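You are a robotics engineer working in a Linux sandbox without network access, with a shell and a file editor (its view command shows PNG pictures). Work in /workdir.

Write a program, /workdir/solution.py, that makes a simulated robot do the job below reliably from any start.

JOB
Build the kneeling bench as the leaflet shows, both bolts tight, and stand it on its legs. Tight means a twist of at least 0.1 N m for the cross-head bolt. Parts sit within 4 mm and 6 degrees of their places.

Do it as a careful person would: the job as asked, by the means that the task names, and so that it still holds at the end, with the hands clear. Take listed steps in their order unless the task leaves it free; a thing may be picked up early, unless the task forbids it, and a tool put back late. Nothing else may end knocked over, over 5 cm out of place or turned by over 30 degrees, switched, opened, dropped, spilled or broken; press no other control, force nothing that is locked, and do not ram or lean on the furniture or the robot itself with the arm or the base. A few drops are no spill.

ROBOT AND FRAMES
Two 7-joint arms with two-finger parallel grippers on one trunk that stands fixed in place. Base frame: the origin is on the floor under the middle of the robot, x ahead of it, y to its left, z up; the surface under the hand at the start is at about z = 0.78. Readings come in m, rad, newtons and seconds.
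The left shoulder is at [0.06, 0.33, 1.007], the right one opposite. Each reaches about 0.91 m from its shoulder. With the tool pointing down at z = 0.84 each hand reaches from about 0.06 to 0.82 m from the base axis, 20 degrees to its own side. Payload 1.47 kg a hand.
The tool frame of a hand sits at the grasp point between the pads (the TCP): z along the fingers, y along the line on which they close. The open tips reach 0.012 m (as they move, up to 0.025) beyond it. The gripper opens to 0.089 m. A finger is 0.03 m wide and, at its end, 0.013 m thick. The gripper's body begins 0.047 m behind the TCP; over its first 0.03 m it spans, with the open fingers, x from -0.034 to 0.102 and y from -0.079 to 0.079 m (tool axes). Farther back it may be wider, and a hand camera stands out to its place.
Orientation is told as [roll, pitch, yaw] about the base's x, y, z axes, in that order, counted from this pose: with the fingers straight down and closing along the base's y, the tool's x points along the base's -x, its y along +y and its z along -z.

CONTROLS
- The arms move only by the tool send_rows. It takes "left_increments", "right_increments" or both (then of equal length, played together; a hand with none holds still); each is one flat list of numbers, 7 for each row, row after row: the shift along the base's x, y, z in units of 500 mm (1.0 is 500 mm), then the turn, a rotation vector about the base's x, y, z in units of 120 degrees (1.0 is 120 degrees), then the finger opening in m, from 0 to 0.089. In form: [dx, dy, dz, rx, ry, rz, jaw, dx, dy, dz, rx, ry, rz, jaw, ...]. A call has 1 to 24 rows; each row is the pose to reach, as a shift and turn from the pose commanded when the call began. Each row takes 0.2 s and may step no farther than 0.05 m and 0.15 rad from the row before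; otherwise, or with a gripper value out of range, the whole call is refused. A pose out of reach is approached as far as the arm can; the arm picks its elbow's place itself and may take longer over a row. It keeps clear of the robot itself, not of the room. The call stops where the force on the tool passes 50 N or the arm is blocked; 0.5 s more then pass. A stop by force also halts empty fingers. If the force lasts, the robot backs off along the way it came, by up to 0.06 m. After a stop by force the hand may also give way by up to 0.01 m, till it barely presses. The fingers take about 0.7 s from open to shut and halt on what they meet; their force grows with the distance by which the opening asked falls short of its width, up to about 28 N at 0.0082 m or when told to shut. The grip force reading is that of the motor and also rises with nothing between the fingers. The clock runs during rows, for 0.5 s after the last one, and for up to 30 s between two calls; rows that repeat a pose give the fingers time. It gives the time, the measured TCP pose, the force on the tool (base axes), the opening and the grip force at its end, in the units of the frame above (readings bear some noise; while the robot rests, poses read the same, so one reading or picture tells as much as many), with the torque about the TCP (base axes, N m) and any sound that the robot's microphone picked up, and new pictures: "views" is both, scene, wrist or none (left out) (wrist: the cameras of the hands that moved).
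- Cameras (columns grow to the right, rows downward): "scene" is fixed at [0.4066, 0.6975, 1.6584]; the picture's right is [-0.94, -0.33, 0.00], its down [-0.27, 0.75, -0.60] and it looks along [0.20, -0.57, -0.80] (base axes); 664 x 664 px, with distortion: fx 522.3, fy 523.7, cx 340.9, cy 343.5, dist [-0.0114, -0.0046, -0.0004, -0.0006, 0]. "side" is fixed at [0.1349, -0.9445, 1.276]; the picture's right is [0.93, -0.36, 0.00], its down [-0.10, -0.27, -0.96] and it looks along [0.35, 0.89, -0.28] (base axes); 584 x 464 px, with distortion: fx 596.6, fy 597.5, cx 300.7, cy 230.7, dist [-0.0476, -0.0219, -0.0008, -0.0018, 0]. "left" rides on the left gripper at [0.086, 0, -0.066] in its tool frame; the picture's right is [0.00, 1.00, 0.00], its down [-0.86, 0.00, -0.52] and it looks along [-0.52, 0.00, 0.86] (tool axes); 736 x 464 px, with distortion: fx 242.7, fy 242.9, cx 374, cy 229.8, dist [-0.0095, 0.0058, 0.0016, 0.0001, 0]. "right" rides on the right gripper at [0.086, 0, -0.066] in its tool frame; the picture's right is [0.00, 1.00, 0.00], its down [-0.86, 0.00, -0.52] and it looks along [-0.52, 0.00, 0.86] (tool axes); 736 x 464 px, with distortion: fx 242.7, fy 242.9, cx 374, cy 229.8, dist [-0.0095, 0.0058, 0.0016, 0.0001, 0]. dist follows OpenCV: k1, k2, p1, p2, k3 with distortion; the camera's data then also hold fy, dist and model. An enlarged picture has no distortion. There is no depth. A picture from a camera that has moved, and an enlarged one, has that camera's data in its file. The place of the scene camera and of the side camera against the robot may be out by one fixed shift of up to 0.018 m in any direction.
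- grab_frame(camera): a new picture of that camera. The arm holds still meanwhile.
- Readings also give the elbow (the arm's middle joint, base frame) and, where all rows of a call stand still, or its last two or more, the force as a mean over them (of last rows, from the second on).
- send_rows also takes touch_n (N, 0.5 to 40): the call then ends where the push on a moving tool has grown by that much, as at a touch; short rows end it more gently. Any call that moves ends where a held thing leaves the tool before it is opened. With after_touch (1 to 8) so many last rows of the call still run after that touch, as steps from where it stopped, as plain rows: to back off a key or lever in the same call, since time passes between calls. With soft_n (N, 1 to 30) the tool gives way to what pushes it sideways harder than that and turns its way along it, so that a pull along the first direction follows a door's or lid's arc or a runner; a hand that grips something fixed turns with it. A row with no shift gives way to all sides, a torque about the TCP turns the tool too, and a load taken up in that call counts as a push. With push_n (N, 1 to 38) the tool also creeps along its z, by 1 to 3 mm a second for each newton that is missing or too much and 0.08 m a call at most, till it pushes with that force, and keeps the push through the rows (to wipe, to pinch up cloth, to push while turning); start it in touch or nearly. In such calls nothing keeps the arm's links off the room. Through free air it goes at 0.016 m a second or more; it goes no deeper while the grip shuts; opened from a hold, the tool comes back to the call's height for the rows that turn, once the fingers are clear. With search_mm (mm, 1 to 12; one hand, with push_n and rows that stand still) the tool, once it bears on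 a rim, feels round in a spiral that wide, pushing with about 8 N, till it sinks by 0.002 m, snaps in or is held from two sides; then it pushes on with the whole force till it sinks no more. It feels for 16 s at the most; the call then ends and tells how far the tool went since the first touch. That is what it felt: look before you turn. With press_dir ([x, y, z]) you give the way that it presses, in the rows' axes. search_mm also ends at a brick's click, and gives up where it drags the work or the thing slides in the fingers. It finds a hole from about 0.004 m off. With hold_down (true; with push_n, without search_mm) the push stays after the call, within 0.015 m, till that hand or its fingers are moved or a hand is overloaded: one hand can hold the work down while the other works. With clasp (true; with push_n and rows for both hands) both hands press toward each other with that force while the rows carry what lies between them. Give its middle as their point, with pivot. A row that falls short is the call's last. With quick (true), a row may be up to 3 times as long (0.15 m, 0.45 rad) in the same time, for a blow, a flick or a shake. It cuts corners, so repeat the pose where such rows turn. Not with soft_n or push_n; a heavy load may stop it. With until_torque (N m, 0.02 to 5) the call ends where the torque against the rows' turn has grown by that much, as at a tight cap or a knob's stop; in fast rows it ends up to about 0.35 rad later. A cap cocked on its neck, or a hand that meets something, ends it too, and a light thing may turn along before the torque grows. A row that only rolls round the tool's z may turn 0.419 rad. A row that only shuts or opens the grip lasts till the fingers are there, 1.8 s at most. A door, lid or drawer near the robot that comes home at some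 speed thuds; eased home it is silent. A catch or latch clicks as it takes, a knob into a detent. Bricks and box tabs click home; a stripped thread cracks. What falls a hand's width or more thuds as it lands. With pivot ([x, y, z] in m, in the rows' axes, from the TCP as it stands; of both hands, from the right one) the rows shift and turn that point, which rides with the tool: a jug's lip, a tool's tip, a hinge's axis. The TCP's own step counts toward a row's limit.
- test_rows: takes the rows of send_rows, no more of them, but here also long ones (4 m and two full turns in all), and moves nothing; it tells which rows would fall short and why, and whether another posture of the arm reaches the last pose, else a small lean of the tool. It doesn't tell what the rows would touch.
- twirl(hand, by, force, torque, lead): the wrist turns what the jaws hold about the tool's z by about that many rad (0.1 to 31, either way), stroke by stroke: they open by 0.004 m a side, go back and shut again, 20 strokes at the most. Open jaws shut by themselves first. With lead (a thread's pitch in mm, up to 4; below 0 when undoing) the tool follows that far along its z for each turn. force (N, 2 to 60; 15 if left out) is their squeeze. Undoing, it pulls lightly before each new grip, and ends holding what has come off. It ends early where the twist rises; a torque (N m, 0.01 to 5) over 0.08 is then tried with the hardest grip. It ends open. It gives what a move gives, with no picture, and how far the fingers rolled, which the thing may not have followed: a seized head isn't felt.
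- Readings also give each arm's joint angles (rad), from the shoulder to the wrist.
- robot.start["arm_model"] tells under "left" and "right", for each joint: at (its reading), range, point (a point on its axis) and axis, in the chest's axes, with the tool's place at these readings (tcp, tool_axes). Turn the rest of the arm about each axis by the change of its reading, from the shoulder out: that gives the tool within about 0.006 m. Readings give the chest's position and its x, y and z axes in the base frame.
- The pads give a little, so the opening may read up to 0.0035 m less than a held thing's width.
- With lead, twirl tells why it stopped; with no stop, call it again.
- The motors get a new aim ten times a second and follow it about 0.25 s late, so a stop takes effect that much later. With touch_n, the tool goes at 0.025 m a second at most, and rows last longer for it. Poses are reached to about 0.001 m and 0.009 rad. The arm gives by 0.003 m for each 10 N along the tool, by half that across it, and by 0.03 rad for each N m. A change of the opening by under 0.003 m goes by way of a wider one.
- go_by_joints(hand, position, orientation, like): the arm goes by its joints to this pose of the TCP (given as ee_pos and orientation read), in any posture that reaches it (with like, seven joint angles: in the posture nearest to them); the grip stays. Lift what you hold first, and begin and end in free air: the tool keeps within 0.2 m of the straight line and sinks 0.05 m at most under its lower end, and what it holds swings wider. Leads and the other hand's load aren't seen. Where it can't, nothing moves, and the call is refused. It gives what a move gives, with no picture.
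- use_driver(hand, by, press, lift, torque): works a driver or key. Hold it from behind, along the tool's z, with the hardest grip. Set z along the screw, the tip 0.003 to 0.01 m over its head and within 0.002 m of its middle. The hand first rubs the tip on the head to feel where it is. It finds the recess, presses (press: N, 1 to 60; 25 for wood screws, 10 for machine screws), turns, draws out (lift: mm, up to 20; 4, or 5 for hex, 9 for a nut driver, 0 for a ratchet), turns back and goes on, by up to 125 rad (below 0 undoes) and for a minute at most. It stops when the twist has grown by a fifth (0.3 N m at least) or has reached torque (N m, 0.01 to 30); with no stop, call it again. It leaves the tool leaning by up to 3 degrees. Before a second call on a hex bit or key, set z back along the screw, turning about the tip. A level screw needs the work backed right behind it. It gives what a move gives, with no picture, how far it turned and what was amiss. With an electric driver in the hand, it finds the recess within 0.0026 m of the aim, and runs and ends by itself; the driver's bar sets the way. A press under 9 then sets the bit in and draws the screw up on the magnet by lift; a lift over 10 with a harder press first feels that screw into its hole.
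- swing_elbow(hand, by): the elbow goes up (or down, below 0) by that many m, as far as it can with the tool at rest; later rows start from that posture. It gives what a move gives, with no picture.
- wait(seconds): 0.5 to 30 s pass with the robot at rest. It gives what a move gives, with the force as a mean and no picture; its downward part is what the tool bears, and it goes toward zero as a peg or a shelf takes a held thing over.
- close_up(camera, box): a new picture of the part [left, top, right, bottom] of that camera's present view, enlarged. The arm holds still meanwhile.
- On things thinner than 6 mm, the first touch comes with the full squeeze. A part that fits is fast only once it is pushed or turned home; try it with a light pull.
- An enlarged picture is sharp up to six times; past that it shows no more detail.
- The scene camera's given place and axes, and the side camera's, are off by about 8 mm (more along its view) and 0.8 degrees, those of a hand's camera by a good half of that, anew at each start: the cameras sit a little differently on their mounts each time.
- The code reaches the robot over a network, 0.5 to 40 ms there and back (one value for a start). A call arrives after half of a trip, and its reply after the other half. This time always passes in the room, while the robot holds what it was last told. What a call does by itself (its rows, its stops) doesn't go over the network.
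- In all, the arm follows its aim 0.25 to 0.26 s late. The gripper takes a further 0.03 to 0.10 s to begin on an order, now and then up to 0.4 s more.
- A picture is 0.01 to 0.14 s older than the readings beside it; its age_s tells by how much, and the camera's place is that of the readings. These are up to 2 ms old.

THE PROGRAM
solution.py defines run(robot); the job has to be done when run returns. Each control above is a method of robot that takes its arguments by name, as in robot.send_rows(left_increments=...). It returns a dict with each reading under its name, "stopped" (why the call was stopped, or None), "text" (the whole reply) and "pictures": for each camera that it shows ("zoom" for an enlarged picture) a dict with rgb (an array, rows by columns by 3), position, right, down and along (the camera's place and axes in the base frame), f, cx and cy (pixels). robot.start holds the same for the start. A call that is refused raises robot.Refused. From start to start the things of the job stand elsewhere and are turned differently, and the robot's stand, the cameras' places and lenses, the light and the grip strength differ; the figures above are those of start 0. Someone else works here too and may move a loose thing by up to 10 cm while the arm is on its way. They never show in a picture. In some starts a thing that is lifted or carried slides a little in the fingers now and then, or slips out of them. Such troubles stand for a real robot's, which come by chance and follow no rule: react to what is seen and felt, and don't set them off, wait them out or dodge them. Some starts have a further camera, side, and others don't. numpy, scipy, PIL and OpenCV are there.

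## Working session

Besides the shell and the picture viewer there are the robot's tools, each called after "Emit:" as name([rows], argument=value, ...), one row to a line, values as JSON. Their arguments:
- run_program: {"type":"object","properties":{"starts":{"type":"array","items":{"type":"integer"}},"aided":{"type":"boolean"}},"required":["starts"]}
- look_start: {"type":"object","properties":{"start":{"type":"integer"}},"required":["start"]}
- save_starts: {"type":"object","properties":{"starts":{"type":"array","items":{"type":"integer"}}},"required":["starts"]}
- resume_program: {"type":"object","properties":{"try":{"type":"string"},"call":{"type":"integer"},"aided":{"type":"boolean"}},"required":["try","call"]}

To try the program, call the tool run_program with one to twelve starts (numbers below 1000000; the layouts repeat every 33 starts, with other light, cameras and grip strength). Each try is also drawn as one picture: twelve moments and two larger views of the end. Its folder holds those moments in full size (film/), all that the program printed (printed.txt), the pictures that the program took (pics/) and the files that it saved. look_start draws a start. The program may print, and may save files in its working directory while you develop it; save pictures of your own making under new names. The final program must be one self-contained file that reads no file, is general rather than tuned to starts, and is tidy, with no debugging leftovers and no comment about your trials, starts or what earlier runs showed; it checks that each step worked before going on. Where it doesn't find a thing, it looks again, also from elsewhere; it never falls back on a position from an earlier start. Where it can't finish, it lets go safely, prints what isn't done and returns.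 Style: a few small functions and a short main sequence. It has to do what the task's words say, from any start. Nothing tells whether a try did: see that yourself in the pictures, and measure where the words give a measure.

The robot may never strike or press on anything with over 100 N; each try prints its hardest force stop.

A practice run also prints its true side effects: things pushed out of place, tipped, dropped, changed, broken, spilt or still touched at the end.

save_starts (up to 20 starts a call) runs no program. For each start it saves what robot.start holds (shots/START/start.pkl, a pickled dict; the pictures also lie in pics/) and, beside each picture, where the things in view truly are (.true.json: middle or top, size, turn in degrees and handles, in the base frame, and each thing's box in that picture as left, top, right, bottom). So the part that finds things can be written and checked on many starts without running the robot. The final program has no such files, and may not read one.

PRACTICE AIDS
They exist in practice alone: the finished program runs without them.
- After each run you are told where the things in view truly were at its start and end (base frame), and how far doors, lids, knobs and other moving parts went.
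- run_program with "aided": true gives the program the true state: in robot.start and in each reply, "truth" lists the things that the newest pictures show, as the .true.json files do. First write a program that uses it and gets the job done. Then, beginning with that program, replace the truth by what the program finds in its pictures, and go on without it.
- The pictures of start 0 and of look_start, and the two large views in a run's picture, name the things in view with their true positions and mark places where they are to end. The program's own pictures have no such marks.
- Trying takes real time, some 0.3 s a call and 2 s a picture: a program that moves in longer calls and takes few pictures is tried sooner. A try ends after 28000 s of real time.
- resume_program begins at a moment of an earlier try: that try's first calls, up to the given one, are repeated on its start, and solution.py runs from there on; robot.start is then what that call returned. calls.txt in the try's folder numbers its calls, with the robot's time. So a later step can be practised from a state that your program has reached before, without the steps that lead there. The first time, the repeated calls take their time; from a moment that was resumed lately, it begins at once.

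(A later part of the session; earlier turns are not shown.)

```bash
cd /workdir && wc -l src/*.py && cat src/a_geometry.py src/b_parts.py
```

```text
  133 src/a_geometry.py
  145 src/b_parts.py
  258 src/c_robot.py
  130 src/d_plan.py
  225 src/e_fit.py
  266 src/f_sight.py
  497 src/g_steps.py
   72 src/h_main.py
 1726 total
"""Builds the kneeling bench (legs, locking bar, two bolts) and stands it on its legs."""
import contextlib
import copy
import functools
import itertools
from collections import namedtuple

import cv2
import numpy as np
from scipy import ndimage
from scipy.optimize import least_squares
from scipy.spatial import ConvexHull
from scipy.spatial.transform import Rotation

TABLE = 0.78
X, Y, UP = np.eye(3)


class Trouble(Exception):
    """A step did not work out."""


# ---------------------------------------------------------------- geometry (m, rad)

def first(items):
    return items[0]


def turn(vector):
    return Rotation.from_rotvec(vector).as_matrix()


def turn_vector(matrix):
    return Rotation.from_matrix(matrix).as_rotvec()


def length(vectors):
    return np.sqrt(np.square(vectors).sum(-1))


def unit(vectors):
    return vectors / np.maximum(length(vectors), 1e-12)[..., None]


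def cross(a, b):
    return a[..., [1, 2, 0]] * b[..., [2, 0, 1]] - a[..., [2, 0, 1]] * b[..., [1, 2, 0]]


def wrap(angle):
    return (angle + np.pi) % (2 * np.pi) - np.pi


def heading(vector):
    return np.arctan2(vector[1], vector[0])


def at_height(point, z):
    return np.array([point[0], point[1], z])


class Pose:
    """A rigid frame; pose @ pose chains frames and pose @ points maps points out of it."""

    def __init__(self, p=(0, 0, 0), R=np.eye(3)):
        self.p, self.R = np.array(p, float), np.array(R, float)

    def __matmul__(self, other):
        if isinstance(other, Pose):
            return Pose(self @ other.p, self.R @ other.R)
        return np.asarray(other, float) @ self.R.T + self.p

    def __add__(self, shift):
        return Pose(self.p + shift, self.R)

    x = property(lambda self: self.R[:, 0])
    y = property(lambda self: self.R[:, 1])
    z = property(lambda self: self.R[:, 2])
    inv = property(lambda self: Pose(-self.p @ self.R, self.R.T))

    def at_height(self, z):
        return Pose(at_height(self.p, z), self.R)

    def turned(self, vector, pivot):
        R = turn(vector)
        return Pose(pivot + R @ (self.p - pivot), R @ self.R)

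    def near(self, other, tolerance):
        return length(self.p - other.p) < tolerance and length(turn_vector(self.R @ other.R.T)) < 6 * tolerance


def flat(point=(0, 0, 0), yaw=0.0):
    return Pose(point, turn(UP * yaw))


def glide(start, goal, speed, spin=0.0, pivot=None):
    """Poses, one a row, from start to goal; spin is the part of the turn made about the vertical."""
    swing = turn_vector(goal.R @ (turn(UP * spin) @ start.R).T)
    arm = np.zeros(3) if pivot is None else start.inv @ pivot
    shift, angle = goal @ arm - start @ arm, abs(spin) + length(swing)
    rows = max((length(shift) + angle * length(arm)) / (0.2 * speed), angle / min(0.13, speed), 1e-3)
    steps = np.ones(int(np.ceil(rows)))
    if len(steps) > 2:
        steps = np.r_[0.4, steps, 0.4]
    parts = np.cumsum(steps)[:, None] / steps.sum()
    turns = turn(parts * swing) @ turn(parts * UP * spin) @ start.R
    return [Pose(start @ arm + part * shift - R @ arm, R) for part, R in zip(parts, turns)]


def box(*limits):
    """A box as its middle and three half edges, from its limits (or half sizes) along x, y and z."""
    limits = np.array([limit if np.ndim(limit) else (-limit, limit) for limit in limits], float)
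    return np.vstack([limits.mean(1), np.diag(np.abs(limits[:, 1] - limits[:, 0]) / 2)])


def placed(boxes, pose):
    boxes = np.reshape(boxes, (-1, 4, 3)) @ pose.R.T
    boxes[:, 0] += pose.p
    return boxes


def gaps(movers, obstacles):
    """For each obstacle box, how far it is at least from the nearest moving box (at most 0.05)."""
    apart = movers[:, None, 0] - obstacles[None, :, 0]
    spans = np.abs(movers[:, 1:]).sum(1)[:, None] + np.abs(obstacles[:, 1:]).sum(1)[None]
    i, j = np.nonzero((np.abs(apart) - spans).max(2) < 0.05)
    edges = np.concatenate([movers[i, 1:], obstacles[j, 1:]], 1)
    across = cross(edges[:, :3, None], edges[:, None, 3:]).reshape(-1, 9, 3)
    axes = unit(np.concatenate([edges, across + 1e-9 * edges[:, :1]], 1))
    between = np.abs(axes @ apart[i, j, :, None])[..., 0] - np.abs(axes @ edges.transpose(0, 2, 1)).sum(2)
    result = np.full(len(obstacles), 0.05)
    np.minimum.at(result, j, between.max(1))
    return result


# ---------------------------------------------------------------- the things of the job

def edges(corners, rounding, spacing):
    """Points along the edges of a convex body less its rounding, each with its tangent and its faces' normals."""
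    corners = np.array(corners, float)
    hull, rows = ConvexHull(corners - rounding * np.sign(corners - corners.mean(0))), []
    for (i, k), j in np.ndenumerate(hull.neighbors):
        normals = hull.equations[[i, j], :3]
        a, b = hull.points[np.delete(hull.simplices[i], k)]
        if i < j and normals[0] @ normals[1] < 0.999:
            count = int(np.ceil(np.sqrt(length(b - a) / spacing)))
            rows += [[a + (b - a) * (n + 0.5) / count, unit(b - a), *normals] for n in range(count)]
    return np.array(rows)


def corners_of(boxes):
    boxes = np.reshape(boxes, (-1, 4, 3))
    return (boxes[:, :1] + np.array(list(itertools.product((-1, 1), repeat=3))) @ boxes[:, 1:]).reshape(-1, 3)


def rod(*rings, without=0):
    """The edges of a round body through rings of some radius and height, without its top (1) or bottom (-1)."""
    angles = np.linspace(0, 2 * np.pi, 16, endpoint=False)
    rows = edges([(r * np.cos(a), r * np.sin(a), z) for a in angles for r, z in rings], 0, 0.001)
    return rows[(without * rows[:, 2:, 2]).max(1) < 0.99]


def rims(hollow, *frames):
    """The edges round a hollow's top, for each frame that has one in its x-y plane: points, tangents and normals."""
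    rows = hollow[(hollow[:, 2, 2] > 0.99) != (hollow[:, 3, 2] > 0.99)]
    rows[:, 2:] = UP
    return np.concatenate([placed(rows, frame) for frame in frames])


def pit(half_x, half_y):
    return edges(corners_of(box(half_x, half_y, (-0.01, 0))), 0, 0.001)


# The seat's frame lies on its upturned face, x to the robot's left and y toward the robot.
SEAT_TOP, LEG_FOOT, DRIVER_TIP = TABLE + 0.02, TABLE + 0.014, TABLE + 0.006
SLOT_DEPTH, LEG_FACE = 0.012, 0.009
SLOTS = np.array([[-0.16, 0, -SLOT_DEPTH], [0.16, 0, -SLOT_DEPTH]])
INSERTS = np.array([[-0.085, 0, 0], [0.085, 0, 0]])
BAR_HOLES = INSERTS + UP * 0.009
MORTISE, BAR_RESTS, BAR_TOP = 0.020, 0.019, 0.028
BOLT_LOOSE, BOLT_TIGHT, PITCH, RECESS = 0.0375, 0.032, 0.001, 0.0028

# boxes: for keeping clear; turns: like poses about z; lead: the point that enters an opening first;
# slip: how far it may move in the fingers (across, down, in pitch); rests: the ways it may lie about;
# nests: the poses that it can keep in the bench, in the seat's frame.
Kind = namedtuple("Kind", "name boxes looks turns lead slip rests nests", defaults=(None, 1, (0, 0, 0), None, (), ()))
# tone: weights for the logarithms of red, green and blue that give a high sum on the thing and a low one on the table.
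Looks = namedtuple("Looks", "edges rounding tone marks least", defaults=(np.zeros((0, 4, 3)), 0.3))
CHERRY, RED, YELLOW, GREEN, STEEL = np.float32([(16, -24, 8), (2, -2, 0), (-3, 6, -3), (-4, 4, 0), (-4, 0, 4)])

SEAT_BOX, BAR_BOX, POWER_BOX = box(0.21, 0.08, (-0.02, 0)), box(0.183, 0.018, 0.009), box(0.021, 0.021, (0.111, 0.22))
LEG_CORNERS = [(x, y, z) for x in (-0.009, 0.009) for y, z in ((-0.065, 0), (0.065, 0), (0.065, 0.156), (-0.065, 0.174))]
BAR_CORNERS = corners_of([box(0.171, 0.018, 0.009), box(0.183, 0.015, 0.006)])
SLOT_RIMS = rims(pit(0.0095, 0.0655), *(Pose(at_height(slot, 0)) for slot in SLOTS))
MORTISE_RIMS = rims(pit(0.01, 0.019), *(Pose([side * LEG_FACE, 0, 0.032], turn(side * Y * np.pi / 2)) for side in (-1, 1)))
HOLE_RIMS = rims(rod((0.0033, -0.01), (0.0033, 0)), *map(Pose, BAR_HOLES))
BOLT_EDGES = np.concatenate([rod((0.0046, 0), (0.0054, -0.001), (0.0054, -0.004)),
                             rod((0.0029, -0.012), (0.0029, -0.0375), (0.0015, -0.039), without=1)])
HANDLE_EDGES = np.concatenate([rod((0.0117, 0.0892), (0.0117, 0.1), without=1),
                               rod((0.0108, 0.106), (0.0135, 0.13), (0.0145, 0.168), (0.0138, 0.185), (0.011, 0.19), without=-1)])
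# Places of the bar's middle along the seat: its nose meets the first leg, the first push ends, it meets the second.
FIRST_LEG, THROUGH, SECOND_LEG = -0.352, -0.135, -0.032
ON_SIDE, STANDING = np.radians(95.9), np.radians(172.1)
PROFILE = np.array([(0, y, z) for y, z in ((0.08, 0), (-0.08, 0), (0.08, -0.02), (-0.08, -0.02),
                                           (0.065, 0.144), (-0.065, 0.162))])


def rolled(angle, clear=0.0):
    """The seat's frame with the bench rolled toward the robot by an angle, centred over a place on the table."""
    R = turn(-angle * X)
    outline = PROFILE @ R.T
    return Pose([0, -(outline[:, 1].min() + outline[:, 1].max()) / 2, clear - outline[:, 2].min()], R)


def in_mortise(end, along):
    """The bar's pose on the seat with its middle so far along, coming from one end (-1 or 1)."""
    return flat([-end * along, 0, MORTISE], 0 if end < 0 else np.pi)


def bar_rests(end, along):
    """The bar's pose once it is let go: level in both legs, else with its longer end hanging down."""
    pose, inside = in_mortise(end, along) + UP * (BAR_RESTS - MORTISE), along - FIRST_LEG - 2 * LEG_FACE
    if along < -0.169:
        return pose.turned(pose.y * -min(0.11, 0.03 / (0.366 - inside)), np.array([end * (0.16 + LEG_FACE), 0, 0.01]))
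    return pose.turned(pose.y * 0.01 / inside * (along < SECOND_LEG), np.array([end * (0.16 - LEG_FACE), 0, 0.01]))


def lying(*ways):
    """Poses on a level top, for each height above it and turn about y."""
    return [Pose(UP * height, turn(Y * angle)) for height, angle in ways]


SEAT = Kind("seat", [SEAT_BOX], Looks(edges(corners_of(SEAT_BOX), 0.003, 0.0005), 0.003, CHERRY, SLOT_RIMS),
            2, rests=[rolled(angle) for angle in (0, 0.2, ON_SIDE, STANDING)])
LEG = Kind("leg", [box(0.009, 0.065, (0, 0.174))], Looks(edges(LEG_CORNERS, 0.0015, 0.0003), 0.0015, CHERRY, MORTISE_RIMS),
           1, (0, 0.065, 0), (0.008, 0.03, 0.07), lying((0, 0), (0.009, np.pi / 2), (0.009, -np.pi / 2)),
           [pose for slot in SLOTS for pose in (Pose(slot), Pose(slot + UP * SLOT_DEPTH), *(
               Pose(slot).turned(side * 0.092 * X, slot - side * Y * 0.065) for side in (-1, 1)))])
BAR = Kind("locking bar", [BAR_BOX], Looks(edges(BAR_CORNERS, 0.001, 0.0005), 0.001, CHERRY, HOLE_RIMS),
           2, (0.183, 0, 0), (0.006, 0.008, 0.15), lying((0.009, 0)),
           [bar_rests(end, along) for end in (-1, 1) for along in np.arange(-0.336, 0.005, 0.012)])
BOLT = Kind("bolt", [box(0.0045, 0.0045, (-0.039, 0))], Looks(BOLT_EDGES, 0, STEEL),
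            24, (0, 0, -0.039), (0.0004, 0.005, 0.25), lying((0.039, 0), (0.0056, 1.5)),
            [Pose(insert + UP * height) for insert in INSERTS for height in (BOLT_LOOSE, 0.05, 0.067)])
DRIVER = Kind("driver", [box(0.0125, 0.0125, (0.09, 0.19))], Looks(HANDLE_EDGES, 0, YELLOW),
              24, (0, 0, 0), (0.001, 0.02, 0.15), lying((0.011, 1.53)))
SHAFT = Kind("shaft", [box(0.003, 0.003, (0, 0.09))], Looks(rod((0.0006, 0), (0.0028, 0.01), (0.0028, 0.025), without=1), 0, STEEL))
POWER_DRIVER = Kind("electric driver", [POWER_BOX, box(0.013, 0.013, (0, 0.111))],
                    Looks(edges(corners_of(POWER_BOX), 0.006, 0.0003), 0.0057, RED), 4)
TOOL_BLOCK = Kind("tool block", [box(0.095, 0.035, (0, 0.07))])
HOLDER = Kind("leg holder", [box(0.095, 0.08, (0, 0.03))])
MAT = Kind("mat", [box(0.305, 0.09, (0, 0.125))],
           Looks(edges(corners_of(box(0.305, 0.085, (0.03, 0.05))), 0, 0.002), 0, GREEN, least=0.15), 2)
TABLE_TOP = Kind("table", [box(1.5, 1.5, (-0.1, 0))])


class Part:
    """A thing on the table, or one that rides on a carrier: a hand or the seat."""

    def __init__(self, kind, pose):
        self.kind, self.lost = kind, False
        self.put(pose)

    def put(self, pose, carrier=None):
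        self.carrier, self.local = carrier, carrier.pose.inv @ pose if carrier else pose

    pose = property(lambda self: self.carrier.pose @ self.local if self.carrier else self.local)
    boxes = property(lambda self: placed(self.kind.boxes, self.pose))
    middle = property(lambda self: self.boxes[0, 0])
    size = property(lambda self: length(self.kind.boxes[0][1:]).max())
    fitted = property(lambda self: isinstance(self.carrier, Part))

    def goes_with(self, thing):
        return thing is self or thing is self.carrier or (isinstance(self.carrier, Part) and self.carrier.goes_with(thing))

    def alike(self, pose):
        """The poses in which the part looks and fits the same as in this one."""
        return [pose @ flat(yaw=2 * np.pi * k / self.kind.turns) for k in range(self.kind.turns)]
```

```bash
cd /workdir && cat src/c_robot.py src/d_plan.py
```

```text
# ---------------------------------------------------------------- the robot
# Tool axes: z along the fingers, y along their closing, x toward the hand's camera.

DOWNWARD = np.diag([-1.0, 1.0, -1.0])
MOUNT = np.array([0.0864, 0.0, -0.0661])
SHOULDERS = {"left": np.array([0.06, 0.33, 1.007]), "right": np.array([0.06, -0.33, 1.007])}
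UPPER_ARM, FOREARM, WRIST_LENGTH, WRIST_OFFSET = 0.298, 0.351, 0.247, 0.076
TRUNK = np.array([box((-0.1, 0.17), (side * 0.22, side * 0.44), (0.7, 1.35)) for side in (-1, 1)])
OPEN, FINGERTIP, FINGER_HALF = 0.089, 0.0245, 0.016
WANTED_STOPS = {"touch_n": "as much as was asked", "until_torque": "torque"}


def tool_down(point, yaw, lean=0.0):
    """Fingers down with the camera toward yaw; lean tips the fingers toward the camera's side."""
    return Pose(point, turn(UP * (yaw + np.pi)) @ DOWNWARD @ turn(Y * lean))


def tool_yaw(pose):
    """The camera's side of the tool, once the tool is swung straight down."""
    swing = unit(cross(pose.z, -UP)) * np.arccos(np.clip(-pose.z[2], -1, 1))
    return heading(turn(swing) @ pose.x)


def way_up(tool):
    """The direction nearest to straight up in which fingers slide along what lies between them."""
    return unit(UP - tool.y[2] * tool.y)


@functools.lru_cache
def gripper_boxes(jaw):
    boxes = [box(0.036, 0.054, (-0.155, -0.0505)), box((-0.062, -0.035), 0.019, (-0.125, -0.083)),
             box((0.035, 0.113), 0.02, (-0.135, -0.066)), box(0.046, 0.046, (-0.3, -0.155))]
    for thick, along in ((0.013, (-0.015, FINGERTIP)), (0.026, (-0.035, -0.015)), (0.038, (-0.09, -0.033))):
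        boxes += [box(FINGER_HALF, (side * jaw / 2, side * (jaw / 2 + thick)), along) for side in (-1, 1)]
    return np.array(boxes)


class View:
    """A picture and its camera."""

    def __init__(self, picture, shift=np.zeros(3), fix=np.zeros(6), in_front=np.zeros((0, 4, 3))):
        self.rgb, self.in_front = picture["rgb"], in_front
        axes = np.array([picture["right"], picture["down"], picture["along"]]).T
        self.mounted = Pose(picture["position"] - shift, Rotation.from_matrix(axes).as_matrix())
        self.f = np.array([picture["f"], picture.get("fy", picture["f"])])
        self.centre = np.array([picture["cx"], picture["cy"]])
        self.dist = picture.get("dist", np.zeros(5))
        self.size = np.array(self.rgb.shape[1::-1])
        self.adjust(fix)

    def adjust(self, fix):
        self.camera = self.mounted @ Pose(fix[:3], turn(fix[3:]))

    def pixels(self, points):
        local = (np.asarray(points) - self.camera.p) @ self.camera.R
        n = np.clip(local[..., :2] / np.maximum(local[..., 2:], 1e-6), -2.5, 2.5)
        k1, k2, p1, p2, k3 = self.dist
        a, b = n[..., 0], n[..., 1]
        r2 = np.minimum(a * a + b * b, 4.0)
        skew = np.stack([2 * p1 * a * b + p2 * (r2 + 2 * a * a), p1 * (r2 + 2 * b * b) + 2 * p2 * a * b], -1)
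        return (n * (1 + r2 * (k1 + r2 * (k2 + r2 * k3)))[..., None] + skew) * self.f + self.centre

    def colours(self):
        return np.log(cv2.GaussianBlur(self.rgb.astype(np.float32), (0, 0), 0.7) + 6)

    def table_tone(self, tone):
        """A tone's value on the table, which is the least red of the woods in the picture."""
        colours = self.colours[::4, ::4].reshape(-1, 3)
        steps = -np.diff(colours)
        wood = colours[np.all((steps > 0.15) & (steps < 0.9), axis=1)] if steps.max() > 0.15 else colours
        return np.median(wood[wood @ CHERRY <= np.median(wood @ CHERRY)] @ tone)

    def shows(self, points, blockers):
        """Which points lie in the picture, hidden neither by the gripper nor by other boxes."""
        boxes, pixels = np.concatenate([self.in_front, blockers]), self.pixels(points)
        axes = boxes[:, 1:] / np.square(boxes[:, 1:]).sum(2, keepdims=True)
        start = np.einsum("bij,bj->bi", axes, self.camera.p - boxes[:, 0])
        step = np.tensordot(points - self.camera.p, axes, (-1, 2)) + 1e-12
        enter, leave = ((-np.sign(step) - start) / step).max(-1), ((np.sign(step) - start) / step).min(-1)
        hidden = ((enter < leave) & (enter < 0.995) & (enter > 0.02)).any(-1)
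        return ~hidden & np.all((pixels >= 3) & (pixels < self.size - 4), axis=-1)

    def sample(self, image, points, outside=np.nan):
        """The image's values at a two-dimensional array of points in the room."""
        grid = self.pixels(points).astype(np.float32)
        return cv2.remap(image, grid[..., 0], grid[..., 1], cv2.INTER_LINEAR,
                         borderMode=cv2.BORDER_CONSTANT, borderValue=(outside,) * 3)


class Hand:
    """One arm with its gripper and camera."""

    def __init__(self, rig, side):
        self.rig, self.side, self.shoulder = rig, side, SHOULDERS[side]
        self.sign = 1 if side == "left" else -1
        self.jaw = self.wide = min(self.opening, OPEN)
        self.fix, self.shifts = np.zeros(6), []
        self.lens = View(rig.reading["pictures"][side])
        self.mount = Pose(MOUNT, self.pose.R.T @ self.lens.camera.R)

    def read(self, name):
        return np.array(self.rig.reading[f"{self.side}_{name}"])

    opening = property(lambda self: float(self.read("opening")))
    other = property(lambda self: next(hand for hand in self.rig.hands if hand is not self))
    held = property(lambda self: next((part for part in self.rig.parts if part.carrier is self), None))

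    @property
    def pose(self):
        return Pose(self.read("ee_pos"), Rotation.from_euler("xyz", self.read("orientation")).as_matrix() @ DOWNWARD)

    @property
    def rest(self):
        """A pose beside the work, and no farther out than need be."""
        out = np.clip(0.6 + self.sign * self.rig.front.p[1], 0.42, 0.55)
        return tool_down([0.3, self.sign * out, 1.15], self.sign * 1.0)

    def wrist(self, pose):
        """The wrist joint's place, counted from the shoulder."""
        arm = pose.p - WRIST_LENGTH * pose.z - self.shoulder
        return arm - WRIST_OFFSET * unit(arm - (arm @ pose.z) * pose.z)

    def roll(self, pose):
        """About the last joint's angle at a pose: 0 with the camera on the far side."""
        return wrap(tool_yaw(pose) - heading(self.wrist(pose)))

    def spare_reach(self, pose):
        """How far the wrist is from the nearer of its outer and inner limits."""
        distance = length(self.wrist(pose))
        return min(UPPER_ARM + FOREARM - distance, distance - 0.14)

    def drawn_in(self, pose, spare=0.02):
        """The pose, brought level toward the shoulder until it is in reach."""
        while length(self.wrist(pose)) > UPPER_ARM + FOREARM - spare and length(self.wrist(pose)[:2]) > 0.1:
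            pose = pose + -0.005 * unit(at_height(self.wrist(pose), 0))
        return pose

    def boxes(self, pose, jaw):
        """The room that the gripper and the forearm take up, with the elbow only half raised."""
        wrist = self.wrist(pose)
        along = (UPPER_ARM ** 2 - FOREARM ** 2 + wrist @ wrist) / (2 * length(wrist))
        elbow = along * unit(wrist) + UP * 0.5 * np.sqrt(max(UPPER_ARM ** 2 - along ** 2, 0))
        half, side = (wrist - elbow) / 2, unit(cross(wrist - elbow, UP + 1e-6))
        forearm = [self.shoulder + elbow + half, half, 0.045 * side, 0.045 * cross(unit(half), side)]
        return np.concatenate([placed(gripper_boxes(jaw), pose), [forearm]])

    def obstacles(self, without):
        """All things but those that go with this hand or a part, and the other arm if a load keeps it in place."""
        arm = [self.other.boxes(self.other.pose, self.other.opening)] if self.other.held not in (None, without) else []
        return np.concatenate([self.rig.boxes(without), *arm])

    def spin_to(self, goal):
        """The turn about the vertical to a goal that stays within the last joint's range."""
        joint = self.sign * self.read("joint angles")[6]
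        roll = joint + wrap(self.roll(self.pose) - joint)
        return self.roll(goal) - roll + wrap(heading(self.wrist(goal)) - heading(self.wrist(self.pose)))

    def rows(self, poses):
        now = self.pose
        return {f"{self.side}_increments": [
            float(value) for pose in poses for value in
            (*(pose.p - now.p) / 0.5, *turn_vector(pose.R @ now.R.T) / np.radians(120), self.jaw)]}

    def follow(self, poses, **options):
        """Play the poses; true if a touch or twist that was asked for ended them. Any other stop is trouble."""
        while poses:
            lead_in = glide(self.pose, poses[0], 0.245)[:-1]
            poses = lead_in + poses
            count = min(24, len(poses))
            reply = self.rig.call("send_rows", **self.rows(poses[:count]), **options)
            stopped = reply["stopped"]
            if stopped and any(option in options and words in stopped for option, words in WANTED_STOPS.items()):
                return True
            if "out of reach" in reply["text"]:
                count = max((k + 1 for k in range(len(lead_in), count) if self.pose.near(poses[k], 0.008)), default=0)
            if stopped or not count:
                raise Trouble(f"the {self.side} arm stopped: {stopped or 'out of reach'}")
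            poses = poses[count:]
        return False

    def move(self, goal, speed=0.1, pivot=None, **options):
        return self.follow(glide(self.pose, goal, speed, pivot=pivot), **options)

    def shift(self, offset, speed=0.1, **options):
        return self.move(self.pose + offset, speed, **options)

    def settle(self, goal, point=None):
        """Go to a nearby pose, then shift until the tool, or a point that goes with it, is where it should be."""
        arm = np.zeros(3) if point is None else goal.inv @ point
        if not self.pose.near(goal, 0.0012):
            self.move(goal, 0.06)
        error = goal @ arm - self.pose @ arm
        if np.abs(error).max() > 0.0006:
            self.shift(0.9 * error)

    def raise_elbow(self):
        line, elbow = unit(self.wrist(self.pose)), self.read("elbow") - self.shoulder
        aside = elbow - (elbow @ line) * line
        highest = length(aside) * length(line[:2])
        if aside[2] < 0.85 * highest - 0.01:
            self.rig.call("swing_elbow", hand=self.side, by=float(0.97 * highest - aside[2]))

    def grip(self, jaw):
        self.jaw = jaw
        self.follow([self.pose])

    def look(self, points=None, margin=0.0):
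        """A picture from this hand, enlarged round the points if there are any."""
        if points is None:
            picture = self.rig.robot.grab_frame(camera=self.side)["pictures"][self.side]
        else:
            self.lens.camera, size = self.pose @ self.mount, self.lens.size
            pixels = self.lens.pixels(np.atleast_2d(points))
            pad = margin * self.lens.f[0] / length(np.atleast_2d(points) - self.lens.camera.p)[:, None]
            low, high = (pixels - pad).min(0), (pixels + pad).max(0)
            half = np.clip(((high - low) / size).max(), 1 / 6, 0.98) * size / 2
            middle = np.clip((low + high) / 2, half, size - half)
            corners = [int(value) for value in (*(middle - half), *(middle + half))]
            picture = self.rig.robot.close_up(camera=self.side, box=corners)["pictures"]["zoom"]
        self.shifts.append(picture["position"] - self.pose @ MOUNT)
        return View(picture, np.median(self.shifts[-15:], axis=0), self.fix, self.boxes(self.pose, self.opening))


class Rig:
    """The robot with its latest readings, and the things that it knows of."""

    def __init__(self, robot):
        self.robot, self.reading = robot, robot.start
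        self.hands = [Hand(self, side) for side in SHOULDERS]
        self.parts = [Part(TABLE_TOP, flat(UP * TABLE))]
        self.front, self.driver_home, self.tight = flat([0.42, 0, SEAT_TOP], np.pi / 2), None, []

    seat = property(lambda self: self.one(SEAT))

    def call(self, name, **arguments):
        self.reading = getattr(self.robot, name)(**arguments)
        return self.reading

    def all(self, kind):
        return [part for part in self.parts if part.kind is kind]

    def one(self, kind):
        return self.all(kind)[0]

    def fitted(self, kind):
        return [part for part in self.all(kind) if part.fitted]

    def boxes(self, without=None):
        """The boxes of all things but those that go with a hand or part."""
        return np.concatenate([part.boxes for part in self.parts if not (without and part.goes_with(without))])

    def riders(self, carrier):
        """The boxes of all that goes with a hand or part, in its own frame."""
        boxes = [part.boxes for part in self.parts if part.goes_with(carrier)]
        return placed(np.concatenate(boxes or [np.zeros((0, 4, 3))]), carrier.pose.inv)


# ---------------------------------------------------------------- choosing grips and ways

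TRAVEL, CARRY = 1.05, TABLE + 0.04
Grip = namedtuple("Grip", "pose cost width jaw")
Plan = namedtuple("Plan", "cost hand grip ways")


def pinch(point, yaw, lean, width, jaw, aside=0.0, frame=Pose()):
    """A grip whose lowest fingertip corner is level with a point that lies aside in the pads."""
    tool = tool_down((0, 0, 0), yaw, lean)
    rise = FINGER_HALF * abs(np.sin(lean)) + aside * np.sin(lean)
    return Grip(frame @ (tool + (point + UP * rise - tool @ [aside, 0, FINGERTIP])), 8 * lean ** 2, width, jaw)


def strain(hand, poses, jaw, obstacles):
    """How awkward some poses are for a hand; infinite if one is out of reach or touches something."""
    reach = np.array([hand.spare_reach(pose) for pose in poses])
    roll = np.abs([hand.roll(pose) for pose in poses])
    if reach.min() < 0.005 or roll.max() > 2.7:
        return np.inf
    free = gaps(np.concatenate([hand.boxes(pose, jaw) for pose in poses]), obstacles)
    if free.min() < 0.0015:
        return np.inf
    return (0.02 / reach.min()) ** 2 + (roll.max() / 2.3) ** 4 + np.sum((0.008 / free) ** 2)


def best_ways(hand, part, grip, stations, budget=np.inf):
    """One way (a list of the part's poses) from each station, such that a grip suits them all; after their cost."""
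    others, chains = hand.obstacles(part), [(0.0, [], None)]
    for station in stations:
        longer = []
        for way in station:
            poses = [pose @ grip.pose for pose in way]
            own = 0 if poses[0].near(hand.pose, 1e-6) else strain(hand, poses, grip.jaw, others)
            yaw = hand.roll(poses[0]) + heading(hand.wrist(poses[0]))
            longer.append(min(((cost + own + (0.1 * (yaw - last) ** 2 if ways else 0), ways + [way], yaw)
                               for cost, ways, last in chains), key=first))
        chains = [chain for chain in longer if chain[0] < budget]
        if not chains:
            return np.inf, None
    return min(chains, key=first)[:2]


def choose(rig, part, grips, rise, *stations, source=None):
    """The hand and grip that serve best to take a part and then at all stations, each of which offers several ways."""
    hands, starts = rig.hands, upright_ways(part, source or part.pose, rise)
    if part.carrier and not source:
        starts = starts[:1]
        if not part.fitted:
            hands, starts = [part.carrier], [[part.pose]]
            grips = [Grip(part.local.inv, 0, part.carrier.opening, part.carrier.wide)]
    best = Plan(np.inf, None, None, None)
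    for grip, hand in itertools.product(sorted(grips, key=lambda grip: grip.cost), hands):
        if grip.cost < best.cost:
            extra, ways = best_ways(hand, part, grip, (starts, *stations), best.cost - grip.cost)
            if ways:
                best = Plan(grip.cost + extra, hand, grip, ways)
    return best


def upright_ways(part, pose, rise):
    return [[alike, alike + UP * rise / 2, alike + UP * rise] for alike in part.alike(pose)]


def crowding(rig, part, pose):
    """How close a part would come to other things in a pose; infinite if it would touch them."""
    free = gaps(placed(part.kind.boxes, pose), rig.boxes(part))
    return np.sum((0.01 / free) ** 2) if free.min() > 0.005 else np.inf


def detours():
    """Ways round things, cheapest first: extra height, a midpoint's shift, the turn's share on reaching and leaving it."""
    sides = [np.zeros(3)] + [far * flat(yaw=k * np.pi / 4).x for far in (0.08, 0.16, 0.26, 0.36) for k in range(8)]
    shares = {(0.5, 0.5): 0, (0, 0): 0.03, (1, 1): 0.03, (0, 1): 0.08}
    options = itertools.product((0, 0.015, 0.035, 0.06, 0.1, 0.14, 0.175, 0.23), sides, shares)
    return sorted(options, key=lambda option: 2.5 * option[0] + length(option[1]) + shares[option[2]])


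def route(hand, goal):
    """Poses that take a hand to a goal, in reach and clear of all things, with its load over the table."""
    rig, start = hand.rig, hand.pose
    load, obstacles = rig.riders(hand), hand.obstacles(hand)

    def room(pose):
        carried = placed(load, pose)
        free = gaps(np.concatenate([hand.boxes(pose, hand.jaw), carried]), obstacles)
        if not len(load):
            return free
        return np.r_[free, gaps(carried, TRUNK), 0.07 - (rig.front.inv @ carried[0, 0])[1]]

    if len(load):
        hanging = placed(load, start)
        floor = CARRY + start.p[2] - (hanging[:, 0, 2] - np.abs(hanging[:, 1:, 2]).sum(1)).min()
    else:
        floor = TRAVEL if length((goal.p - start.p)[:2]) > 0.12 else max(start.p[2], goal.p[2])
    at_ends = np.minimum(room(start), room(goal)) - 0.002
    spin, speed = hand.spin_to(goal), 0.12 if len(load) else 0.22
    swing = turn_vector(goal.R @ (turn(UP * spin) @ start.R).T)
    for margin, (rise, side, shares) in itertools.product((0.018, 0.008), detours()):
        over, onto = (hand.drawn_in(end.at_height(max(end.p[2], floor + rise)), 0.004) for end in (start, goal))
        middle = [hand.drawn_in(Pose((over.p + onto.p) / 2 + side, turn(share * swing) @ turn(UP * share * spin) @ start.R))
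                  for share in shares]
        stops, spins = [start, over, *middle, onto, goal], spin * np.diff([0, 0, *shares, 1, 1])
        poses = [pose for a, b, part in zip(stops, stops[1:], spins) if not a.near(b, 1e-4)
                 for pose in glide(a, b, speed, part)]
        mixed = [pose for k in (3, 1, 5, 0, 2, 4) for pose in poses[k::6]]
        if all(hand.spare_reach(pose) > 0 and np.all(room(pose) >= np.minimum(margin, at_ends)) for pose in mixed):
            return poses
    raise Trouble(f"no free way for the {hand.side} hand")


def fly(hand, goal):
    """Follow a route in stretches with the elbow up, where it is clear of the table and close to the body."""
    poses = route(hand, goal)
    summit = len(poses) - np.argmax([round(pose.p[2], 3) for pose in poses[::-1]] or [0])
    stops = sorted({*np.linspace(0, summit, summit // 11 + 2).astype(int), len(poses)})
    for start, end in zip(stops, stops[1:]):
        hand.raise_elbow()
        hand.follow(poses[start:end])


def park(hand):
    if not hand.held and not hand.pose.near(hand.rest, 0.03):
        fly(hand, hand.rest)


def travel(hand, goal):
    park(hand.other)
    fly(hand, goal)
```

```bash
cd /workdir && cat src/e_fit.py
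```

```text
# ---------------------------------------------------------------- fitting a thing's outline to pictures

BY_CHANCE, SURE = 0.25, 0.45


def silhouette(view, part, motion, blockers):
    """The visible points of a part's outline and marks once it is moved, with the directions that lead out."""
    looks, pose = part.kind.looks, motion @ part.pose
    points, tangents, *faces = placed(looks.edges, pose).transpose(1, 0, 2)
    rays = unit(points - view.camera.p)
    outward = unit(cross(tangents, rays))
    outward *= np.sign((outward * (faces[0] + faces[1])).sum(1))[:, None]
    keep = (faces[0] * rays).sum(1) * (faces[1] * rays).sum(1) < 0
    points, outward = (points + looks.rounding * outward)[keep], outward[keep]
    marks, tangents, normals, _ = placed(looks.marks, pose).transpose(1, 0, 2)
    rays = unit(marks - view.camera.p)
    keep = (normals * rays).sum(1) < -0.2
    points, outward = np.r_[points, marks[keep]], np.r_[outward, unit(cross(tangents, rays))[keep]]
    keep = view.shows(points, blockers)
    return points[keep], outward[keep]


def edge_profiles(view, points, outward, reach, tone):
    """How much each place on lines across the outline looks like an edge (of a tone, if given); with the steps."""
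    steps = np.maximum(reach / 44, 0.6 * length(points - view.camera.p) / view.f[0])
    lines = points[:, None] + (steps[:, None] * np.arange(-48, 49))[..., None] * outward[:, None]
    colours = np.exp(view.sample(view.colours, lines))
    drop = np.nan_to_num(ndimage.correlate1d(colours, [0.2, 0.4, 0.4, 0, -0.4, -0.4, -0.2], axis=1)
                         / ndimage.correlate1d(colours, np.ones(17) / 17, axis=1))
    contrast = length(drop) / 0.2
    if tone is None:
        return contrast / (0.6 + contrast) * np.square(contrast / (ndimage.maximum_filter1d(contrast, 7) + 1e-9)), steps
    return 0.6 * (drop @ tone) / (1 + np.abs(drop @ tone)) + 0.4 * contrast / (1 + contrast), steps


@functools.lru_cache
def trial_moves(count):
    """Trial weights for so many motions: none, each motion by itself, and a fixed scatter of mixtures."""
    single = (np.linspace(-1, 1, 16)[:, None, None] * np.eye(count)).reshape(-1, count)
    scatter = np.random.default_rng(0).uniform(-1, 1, (400 * count, count))
    return np.concatenate([np.zeros((1, count)), single, scatter, scatter[::3] / 2])


def fit(rig, views, parts, motions, pivot, rounds=9, toned=False):
    """Move parts together until their outlines lie on edges in the pictures; gives motion, match and points seen.

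    Each row of motions is the farthest shift and turn (about a pivot) to try in one direction."""
    motion, trials = Pose(), trial_moves(len(motions))
    for scale in 0.62 ** np.arange(rounds):
        score, count = np.zeros(len(trials)), 0
        for view, part in itertools.product(views, parts):
            others = [placed(other.boxes, motion) if other in parts else other.boxes
                      for other in rig.parts[1:] if other is not part]
            points, outward = silhouette(view, part, motion, np.concatenate(others + [np.zeros((0, 4, 3))]))
            if len(points):
                slopes = scale * np.c_[outward, cross(points - motion @ pivot, outward)] @ motions.T
                tone = part.kind.looks.tone if toned else None
                table, steps = edge_profiles(view, points, outward, np.abs(slopes).sum(1), tone)
                slack = np.median(np.maximum(np.abs(slopes).sum(1) / 7, 0.0004) / steps)
                table = ndimage.gaussian_filter1d(ndimage.maximum_filter1d(table, 1 + 2 * int(slack)), 0.3 + slack / 2)
                places = (trials @ (slopes / steps[:, None]).T + 48 + 97 * np.arange(len(points))).astype(np.float32)
                whole, table = places.astype(int), table.ravel()
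                score += (table[whole] + (places - whole) * (table[whole + 1] - table[whole])).sum(1)
                count += len(points)
        best = np.argmax(score - 0.002 * count * scale * length(trials))
        step = scale * trials[best] @ motions
        motion = motion.turned(step[3:], motion @ pivot) + step[:3]
    return motion, score[best] / (count + 10), count


def shifts(*vectors):
    return np.c_[vectors, np.zeros((len(vectors), 3))]


def turns(*vectors):
    return np.c_[np.zeros((len(vectors), 3)), vectors]


def level_motions(reach, spin):
    return np.r_[shifts(X * reach, Y * reach), turns(UP * spin)]


def all_motions(reach, swing):
    return np.r_[shifts(*np.eye(3) * reach), turns(*np.eye(3) * swing)]


def grid(frame, half, step):
    """Points on a frame's x-y plane, with rows along x."""
    xs, ys = (np.arange(-round(h / step), round(h / step) + 1) * step for h in np.broadcast_to(half, 2))
    return frame.p + xs[:, None, None] * frame.x + ys[None, :, None] * frame.y


def edge_field(views, points, tone, blockers):
    """What the views show on a level grid: the tone, its fall and the contrast's axis (as complex numbers)."""
    field, seen = np.zeros((3, *points.shape[:2]), np.complex64), 1
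    for view in views:
        colours = view.sample(view.colours, points)
        shown = view.shows(points[::3, ::3], blockers).repeat(3, 0).repeat(3, 1)
        colours[~shown[:len(points), :points.shape[1]]] = np.nan
        falls = np.gradient(cv2.GaussianBlur(colours, (5, 5), 0.9), axis=(0, 1))
        fall = -3 * np.nan_to_num(falls[0] + 1j * falls[1])
        toned, contrast = fall @ tone, np.square(fall / 0.2).sum(2)
        excess = np.nan_to_num(colours @ tone - view.table_tone(tone))
        field += [np.clip(np.minimum(excess - 0.5, 8 - excess), 0, 1),
                  0.6 * toned / (1 + np.abs(toned)), 0.4 * contrast / (1 + np.abs(contrast))]
        seen = seen + ~np.isnan(colours[..., 0])
    return field / seen


def top_rim(part):
    """The height of the rim of a part's top face, and as complex numbers its points and their ways outward."""
    points, tangents, *faces = placed(part.kind.looks.edges, part.pose).transpose(1, 0, 2)
    keep = (faces[0][:, 2] > 0.3) != (faces[1][:, 2] > 0.3)
    outward = unit(cross(tangents, UP))
    outward *= np.sign((outward * (faces[0] + faces[1])).sum(1))[:, None]
    places = points + part.kind.looks.rounding * outward - part.middle
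    return points[keep, 2].mean(), places[keep] @ [1, 1j, 0], outward[keep] @ [1, 1j, 0]


def guesses(rig, views, part, area, half, count, untoned=0.0):
    """The likeliest poses for a part, shifted and turned about the vertical within an area."""
    height, rim, outward = top_rim(part)
    step = np.clip(min(np.abs(rim).max() / 6, np.abs(rim).min() / 2), 0.0015, 0.004)
    pad = int(np.abs(rim).max() / step) + 5
    points = grid(area.at_height(height), np.add(half, pad * step), step)
    field = edge_field(views, points, part.kind.looks.tone, rig.boxes(part)[1:])
    field = ndimage.gaussian_filter(np.array([field[0].real, *field[1:].real, *field[1:].imag]), (0, 0.8, 0.8))
    points, best, best_yaw = points[pad:-pad, pad:-pad], -1.0, 0.0

    def shifted(layers, place):
        i, j = (pad + round(value / step) for value in (place.real, place.imag))
        return layers[..., i:i + points.shape[0], j:j + points.shape[1]]

    for yaw in np.arange(-np.pi / 2, np.pi / 2, 1.5 / (pad - 2)) if np.ptp(np.abs(rim)) > step else [0]:
        spin, score = np.exp(1j * (yaw - heading(area.x))), 0
        for way in np.unique(np.round(outward, 1)):
            ways = np.array([way * spin, (way * spin) ** 2])
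            response = np.tensordot(np.float32([*ways.real, *ways.imag]), field[1:], 1)
            score = score + sum(shifted(response, place * spin) for place in rim[np.round(outward, 1) == way])
        inside, outside = (np.mean([shifted(field[0], place * spin) for place in places[::3]], axis=0)
                           for places in (0.6 * rim, rim + 3 * step * outward))
        score *= np.maximum(inside - 0.7 * outside, 0) + untoned
        best, best_yaw = np.maximum(best, score), np.where(score > best, yaw, best_yaw)
    peaks = np.argwhere(best == ndimage.maximum_filter(best, 7))
    peaks = sorted(map(tuple, peaks), key=lambda peak: -best[peak])[:count]
    return [(best[peak] / len(rim), part.pose.turned(UP * best_yaw[peak], part.middle) + at_height(points[peak] - part.middle, 0))
            for peak in peaks]


def with_riders(rig, part):
    return [part] + [other for other in rig.parts if other.carrier is part and other.kind is not SHAFT]


def refit(rig, views, part, motions, rounds=9, toned=False):
    """Fit a part, with all that rides on it, and leave it there; gives the match."""
    motion, match, _ = fit(rig, views, with_riders(rig, part), motions, part.middle, rounds, toned)
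    part.put(motion @ part.pose, part.carrier)
    return match


def likeliest(rig, views, part, starts, pivot=None):
    """Fit a part from several starts (a pose, motions and a handicap) and leave it in the best; gives match and number."""
    fits = []
    for number, (pose, motions, handicap) in enumerate(starts):
        part.put(pose, part.carrier)
        motion, match, count = fit(rig, views, with_riders(rig, part), motions, part.middle if pivot is None else pivot)
        fits.append(((match - handicap - BY_CHANCE) * np.sqrt(count), match, number, motion @ pose))
    _, match, number, pose = max(fits, key=first)
    part.put(pose, part.carrier)
    return match, number


def both_ways(part, pose):
    """A pose and, unless the part would look the same, that pose turned half round the vertical."""
    same = part.kind.turns % 2 == 0 and pose.z[2] > 0.99
    return [pose] if same else [pose, pose.turned(UP * np.pi, pose @ part.kind.boxes[0][0])]


def search(rig, views, part, area, half):
    """Put a part where the views show it best within an area, at its present height; true if it is there."""
    found = [(0.0, part.pose)]
    others = np.concatenate([other.boxes for other in rig.parts if other.kind.looks] + [np.zeros((0, 4, 3))])
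    for score, guess in guesses(rig, views, part, area, half, 5):
        for pose in both_ways(part, guess):
            part.put(pose)
            match = refit(rig, views, part, level_motions(0.01, 0.012 / part.size), 5, toned=True)
            if np.all(gaps(part.boxes, others) > -0.006):
                found.append((match * np.cbrt(score), part.pose))
    part.put(max(found, key=first)[1])
    match = refit(rig, views, part, level_motions(0.005, 0.008 / part.size), toned=True)
    return len(found) > 1 and match > part.kind.looks.least


def resting_places(rig, views, part, area, half):
    """Likely poses within an area for a part that stands as it did, or rests on the table or on a low thing."""
    boxes, before = rig.boxes(part), part.pose
    tops = np.unique(np.round((boxes[:, 0, 2] + np.abs(boxes[:, 1:, 2]).sum(1)) / 0.004)) * 0.004
    tops = tops[tops < TABLE + (0.01 if part.kind is SEAT else 0.05)]
    for rest in [before] + [flat(UP * top, heading(before.x)) @ rest for rest in part.kind.rests for top in tops]:
        part.put(rest)
        sunk = -0.04 if rest is before or part.kind is SEAT else -0.006
        poses = [pose for _, pose in guesses(rig, views, part, area, half, 40, FLOOR)
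                 if sunk < gaps(placed(part.kind.boxes, pose), boxes).min() < 0.004]
        yield from (pose for guess in poses[:5] for pose in both_ways(part, guess))


def search_fallen(rig, views, part, area, half):
    """Put a part where the views show it best within an area, however it has come to rest; true if it is there."""
    before, found = part.pose, []
    for pose in list(resting_places(rig, views, part, area, half)):
        part.put(pose)
        toned = refit(rig, views, part, level_motions(0.01, 0.012 / part.size), 5, toned=True)
        reach = np.clip(0.2 * part.size, 0.004, 0.02)
        motion, match, count = fit(rig, views, with_riders(rig, part), level_motions(reach, 0.008 / part.size), part.middle, 7)
        found.append(((toned + match - 2 * BY_CHANCE) * np.sqrt(count), motion @ part.pose))
    best = [pose for _, pose in sorted(found, key=first)[::-1]] + [before]
    starts = [(best[0], level_motions(0.003, 0.003 / part.size), 0)]
    starts += [(pose, all_motions(0.015, 0.12), 0.06) for pose in best[:3 * (part.kind is not BOLT)]]
    match, _ = likeliest(rig, views, part, starts)
    NOTE.append(round(match, 2))
    if match < SURE - 0.02:
        part.put(before)
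    return match >= SURE - 0.02
FLOOR, NOTE = 0.1, []
```

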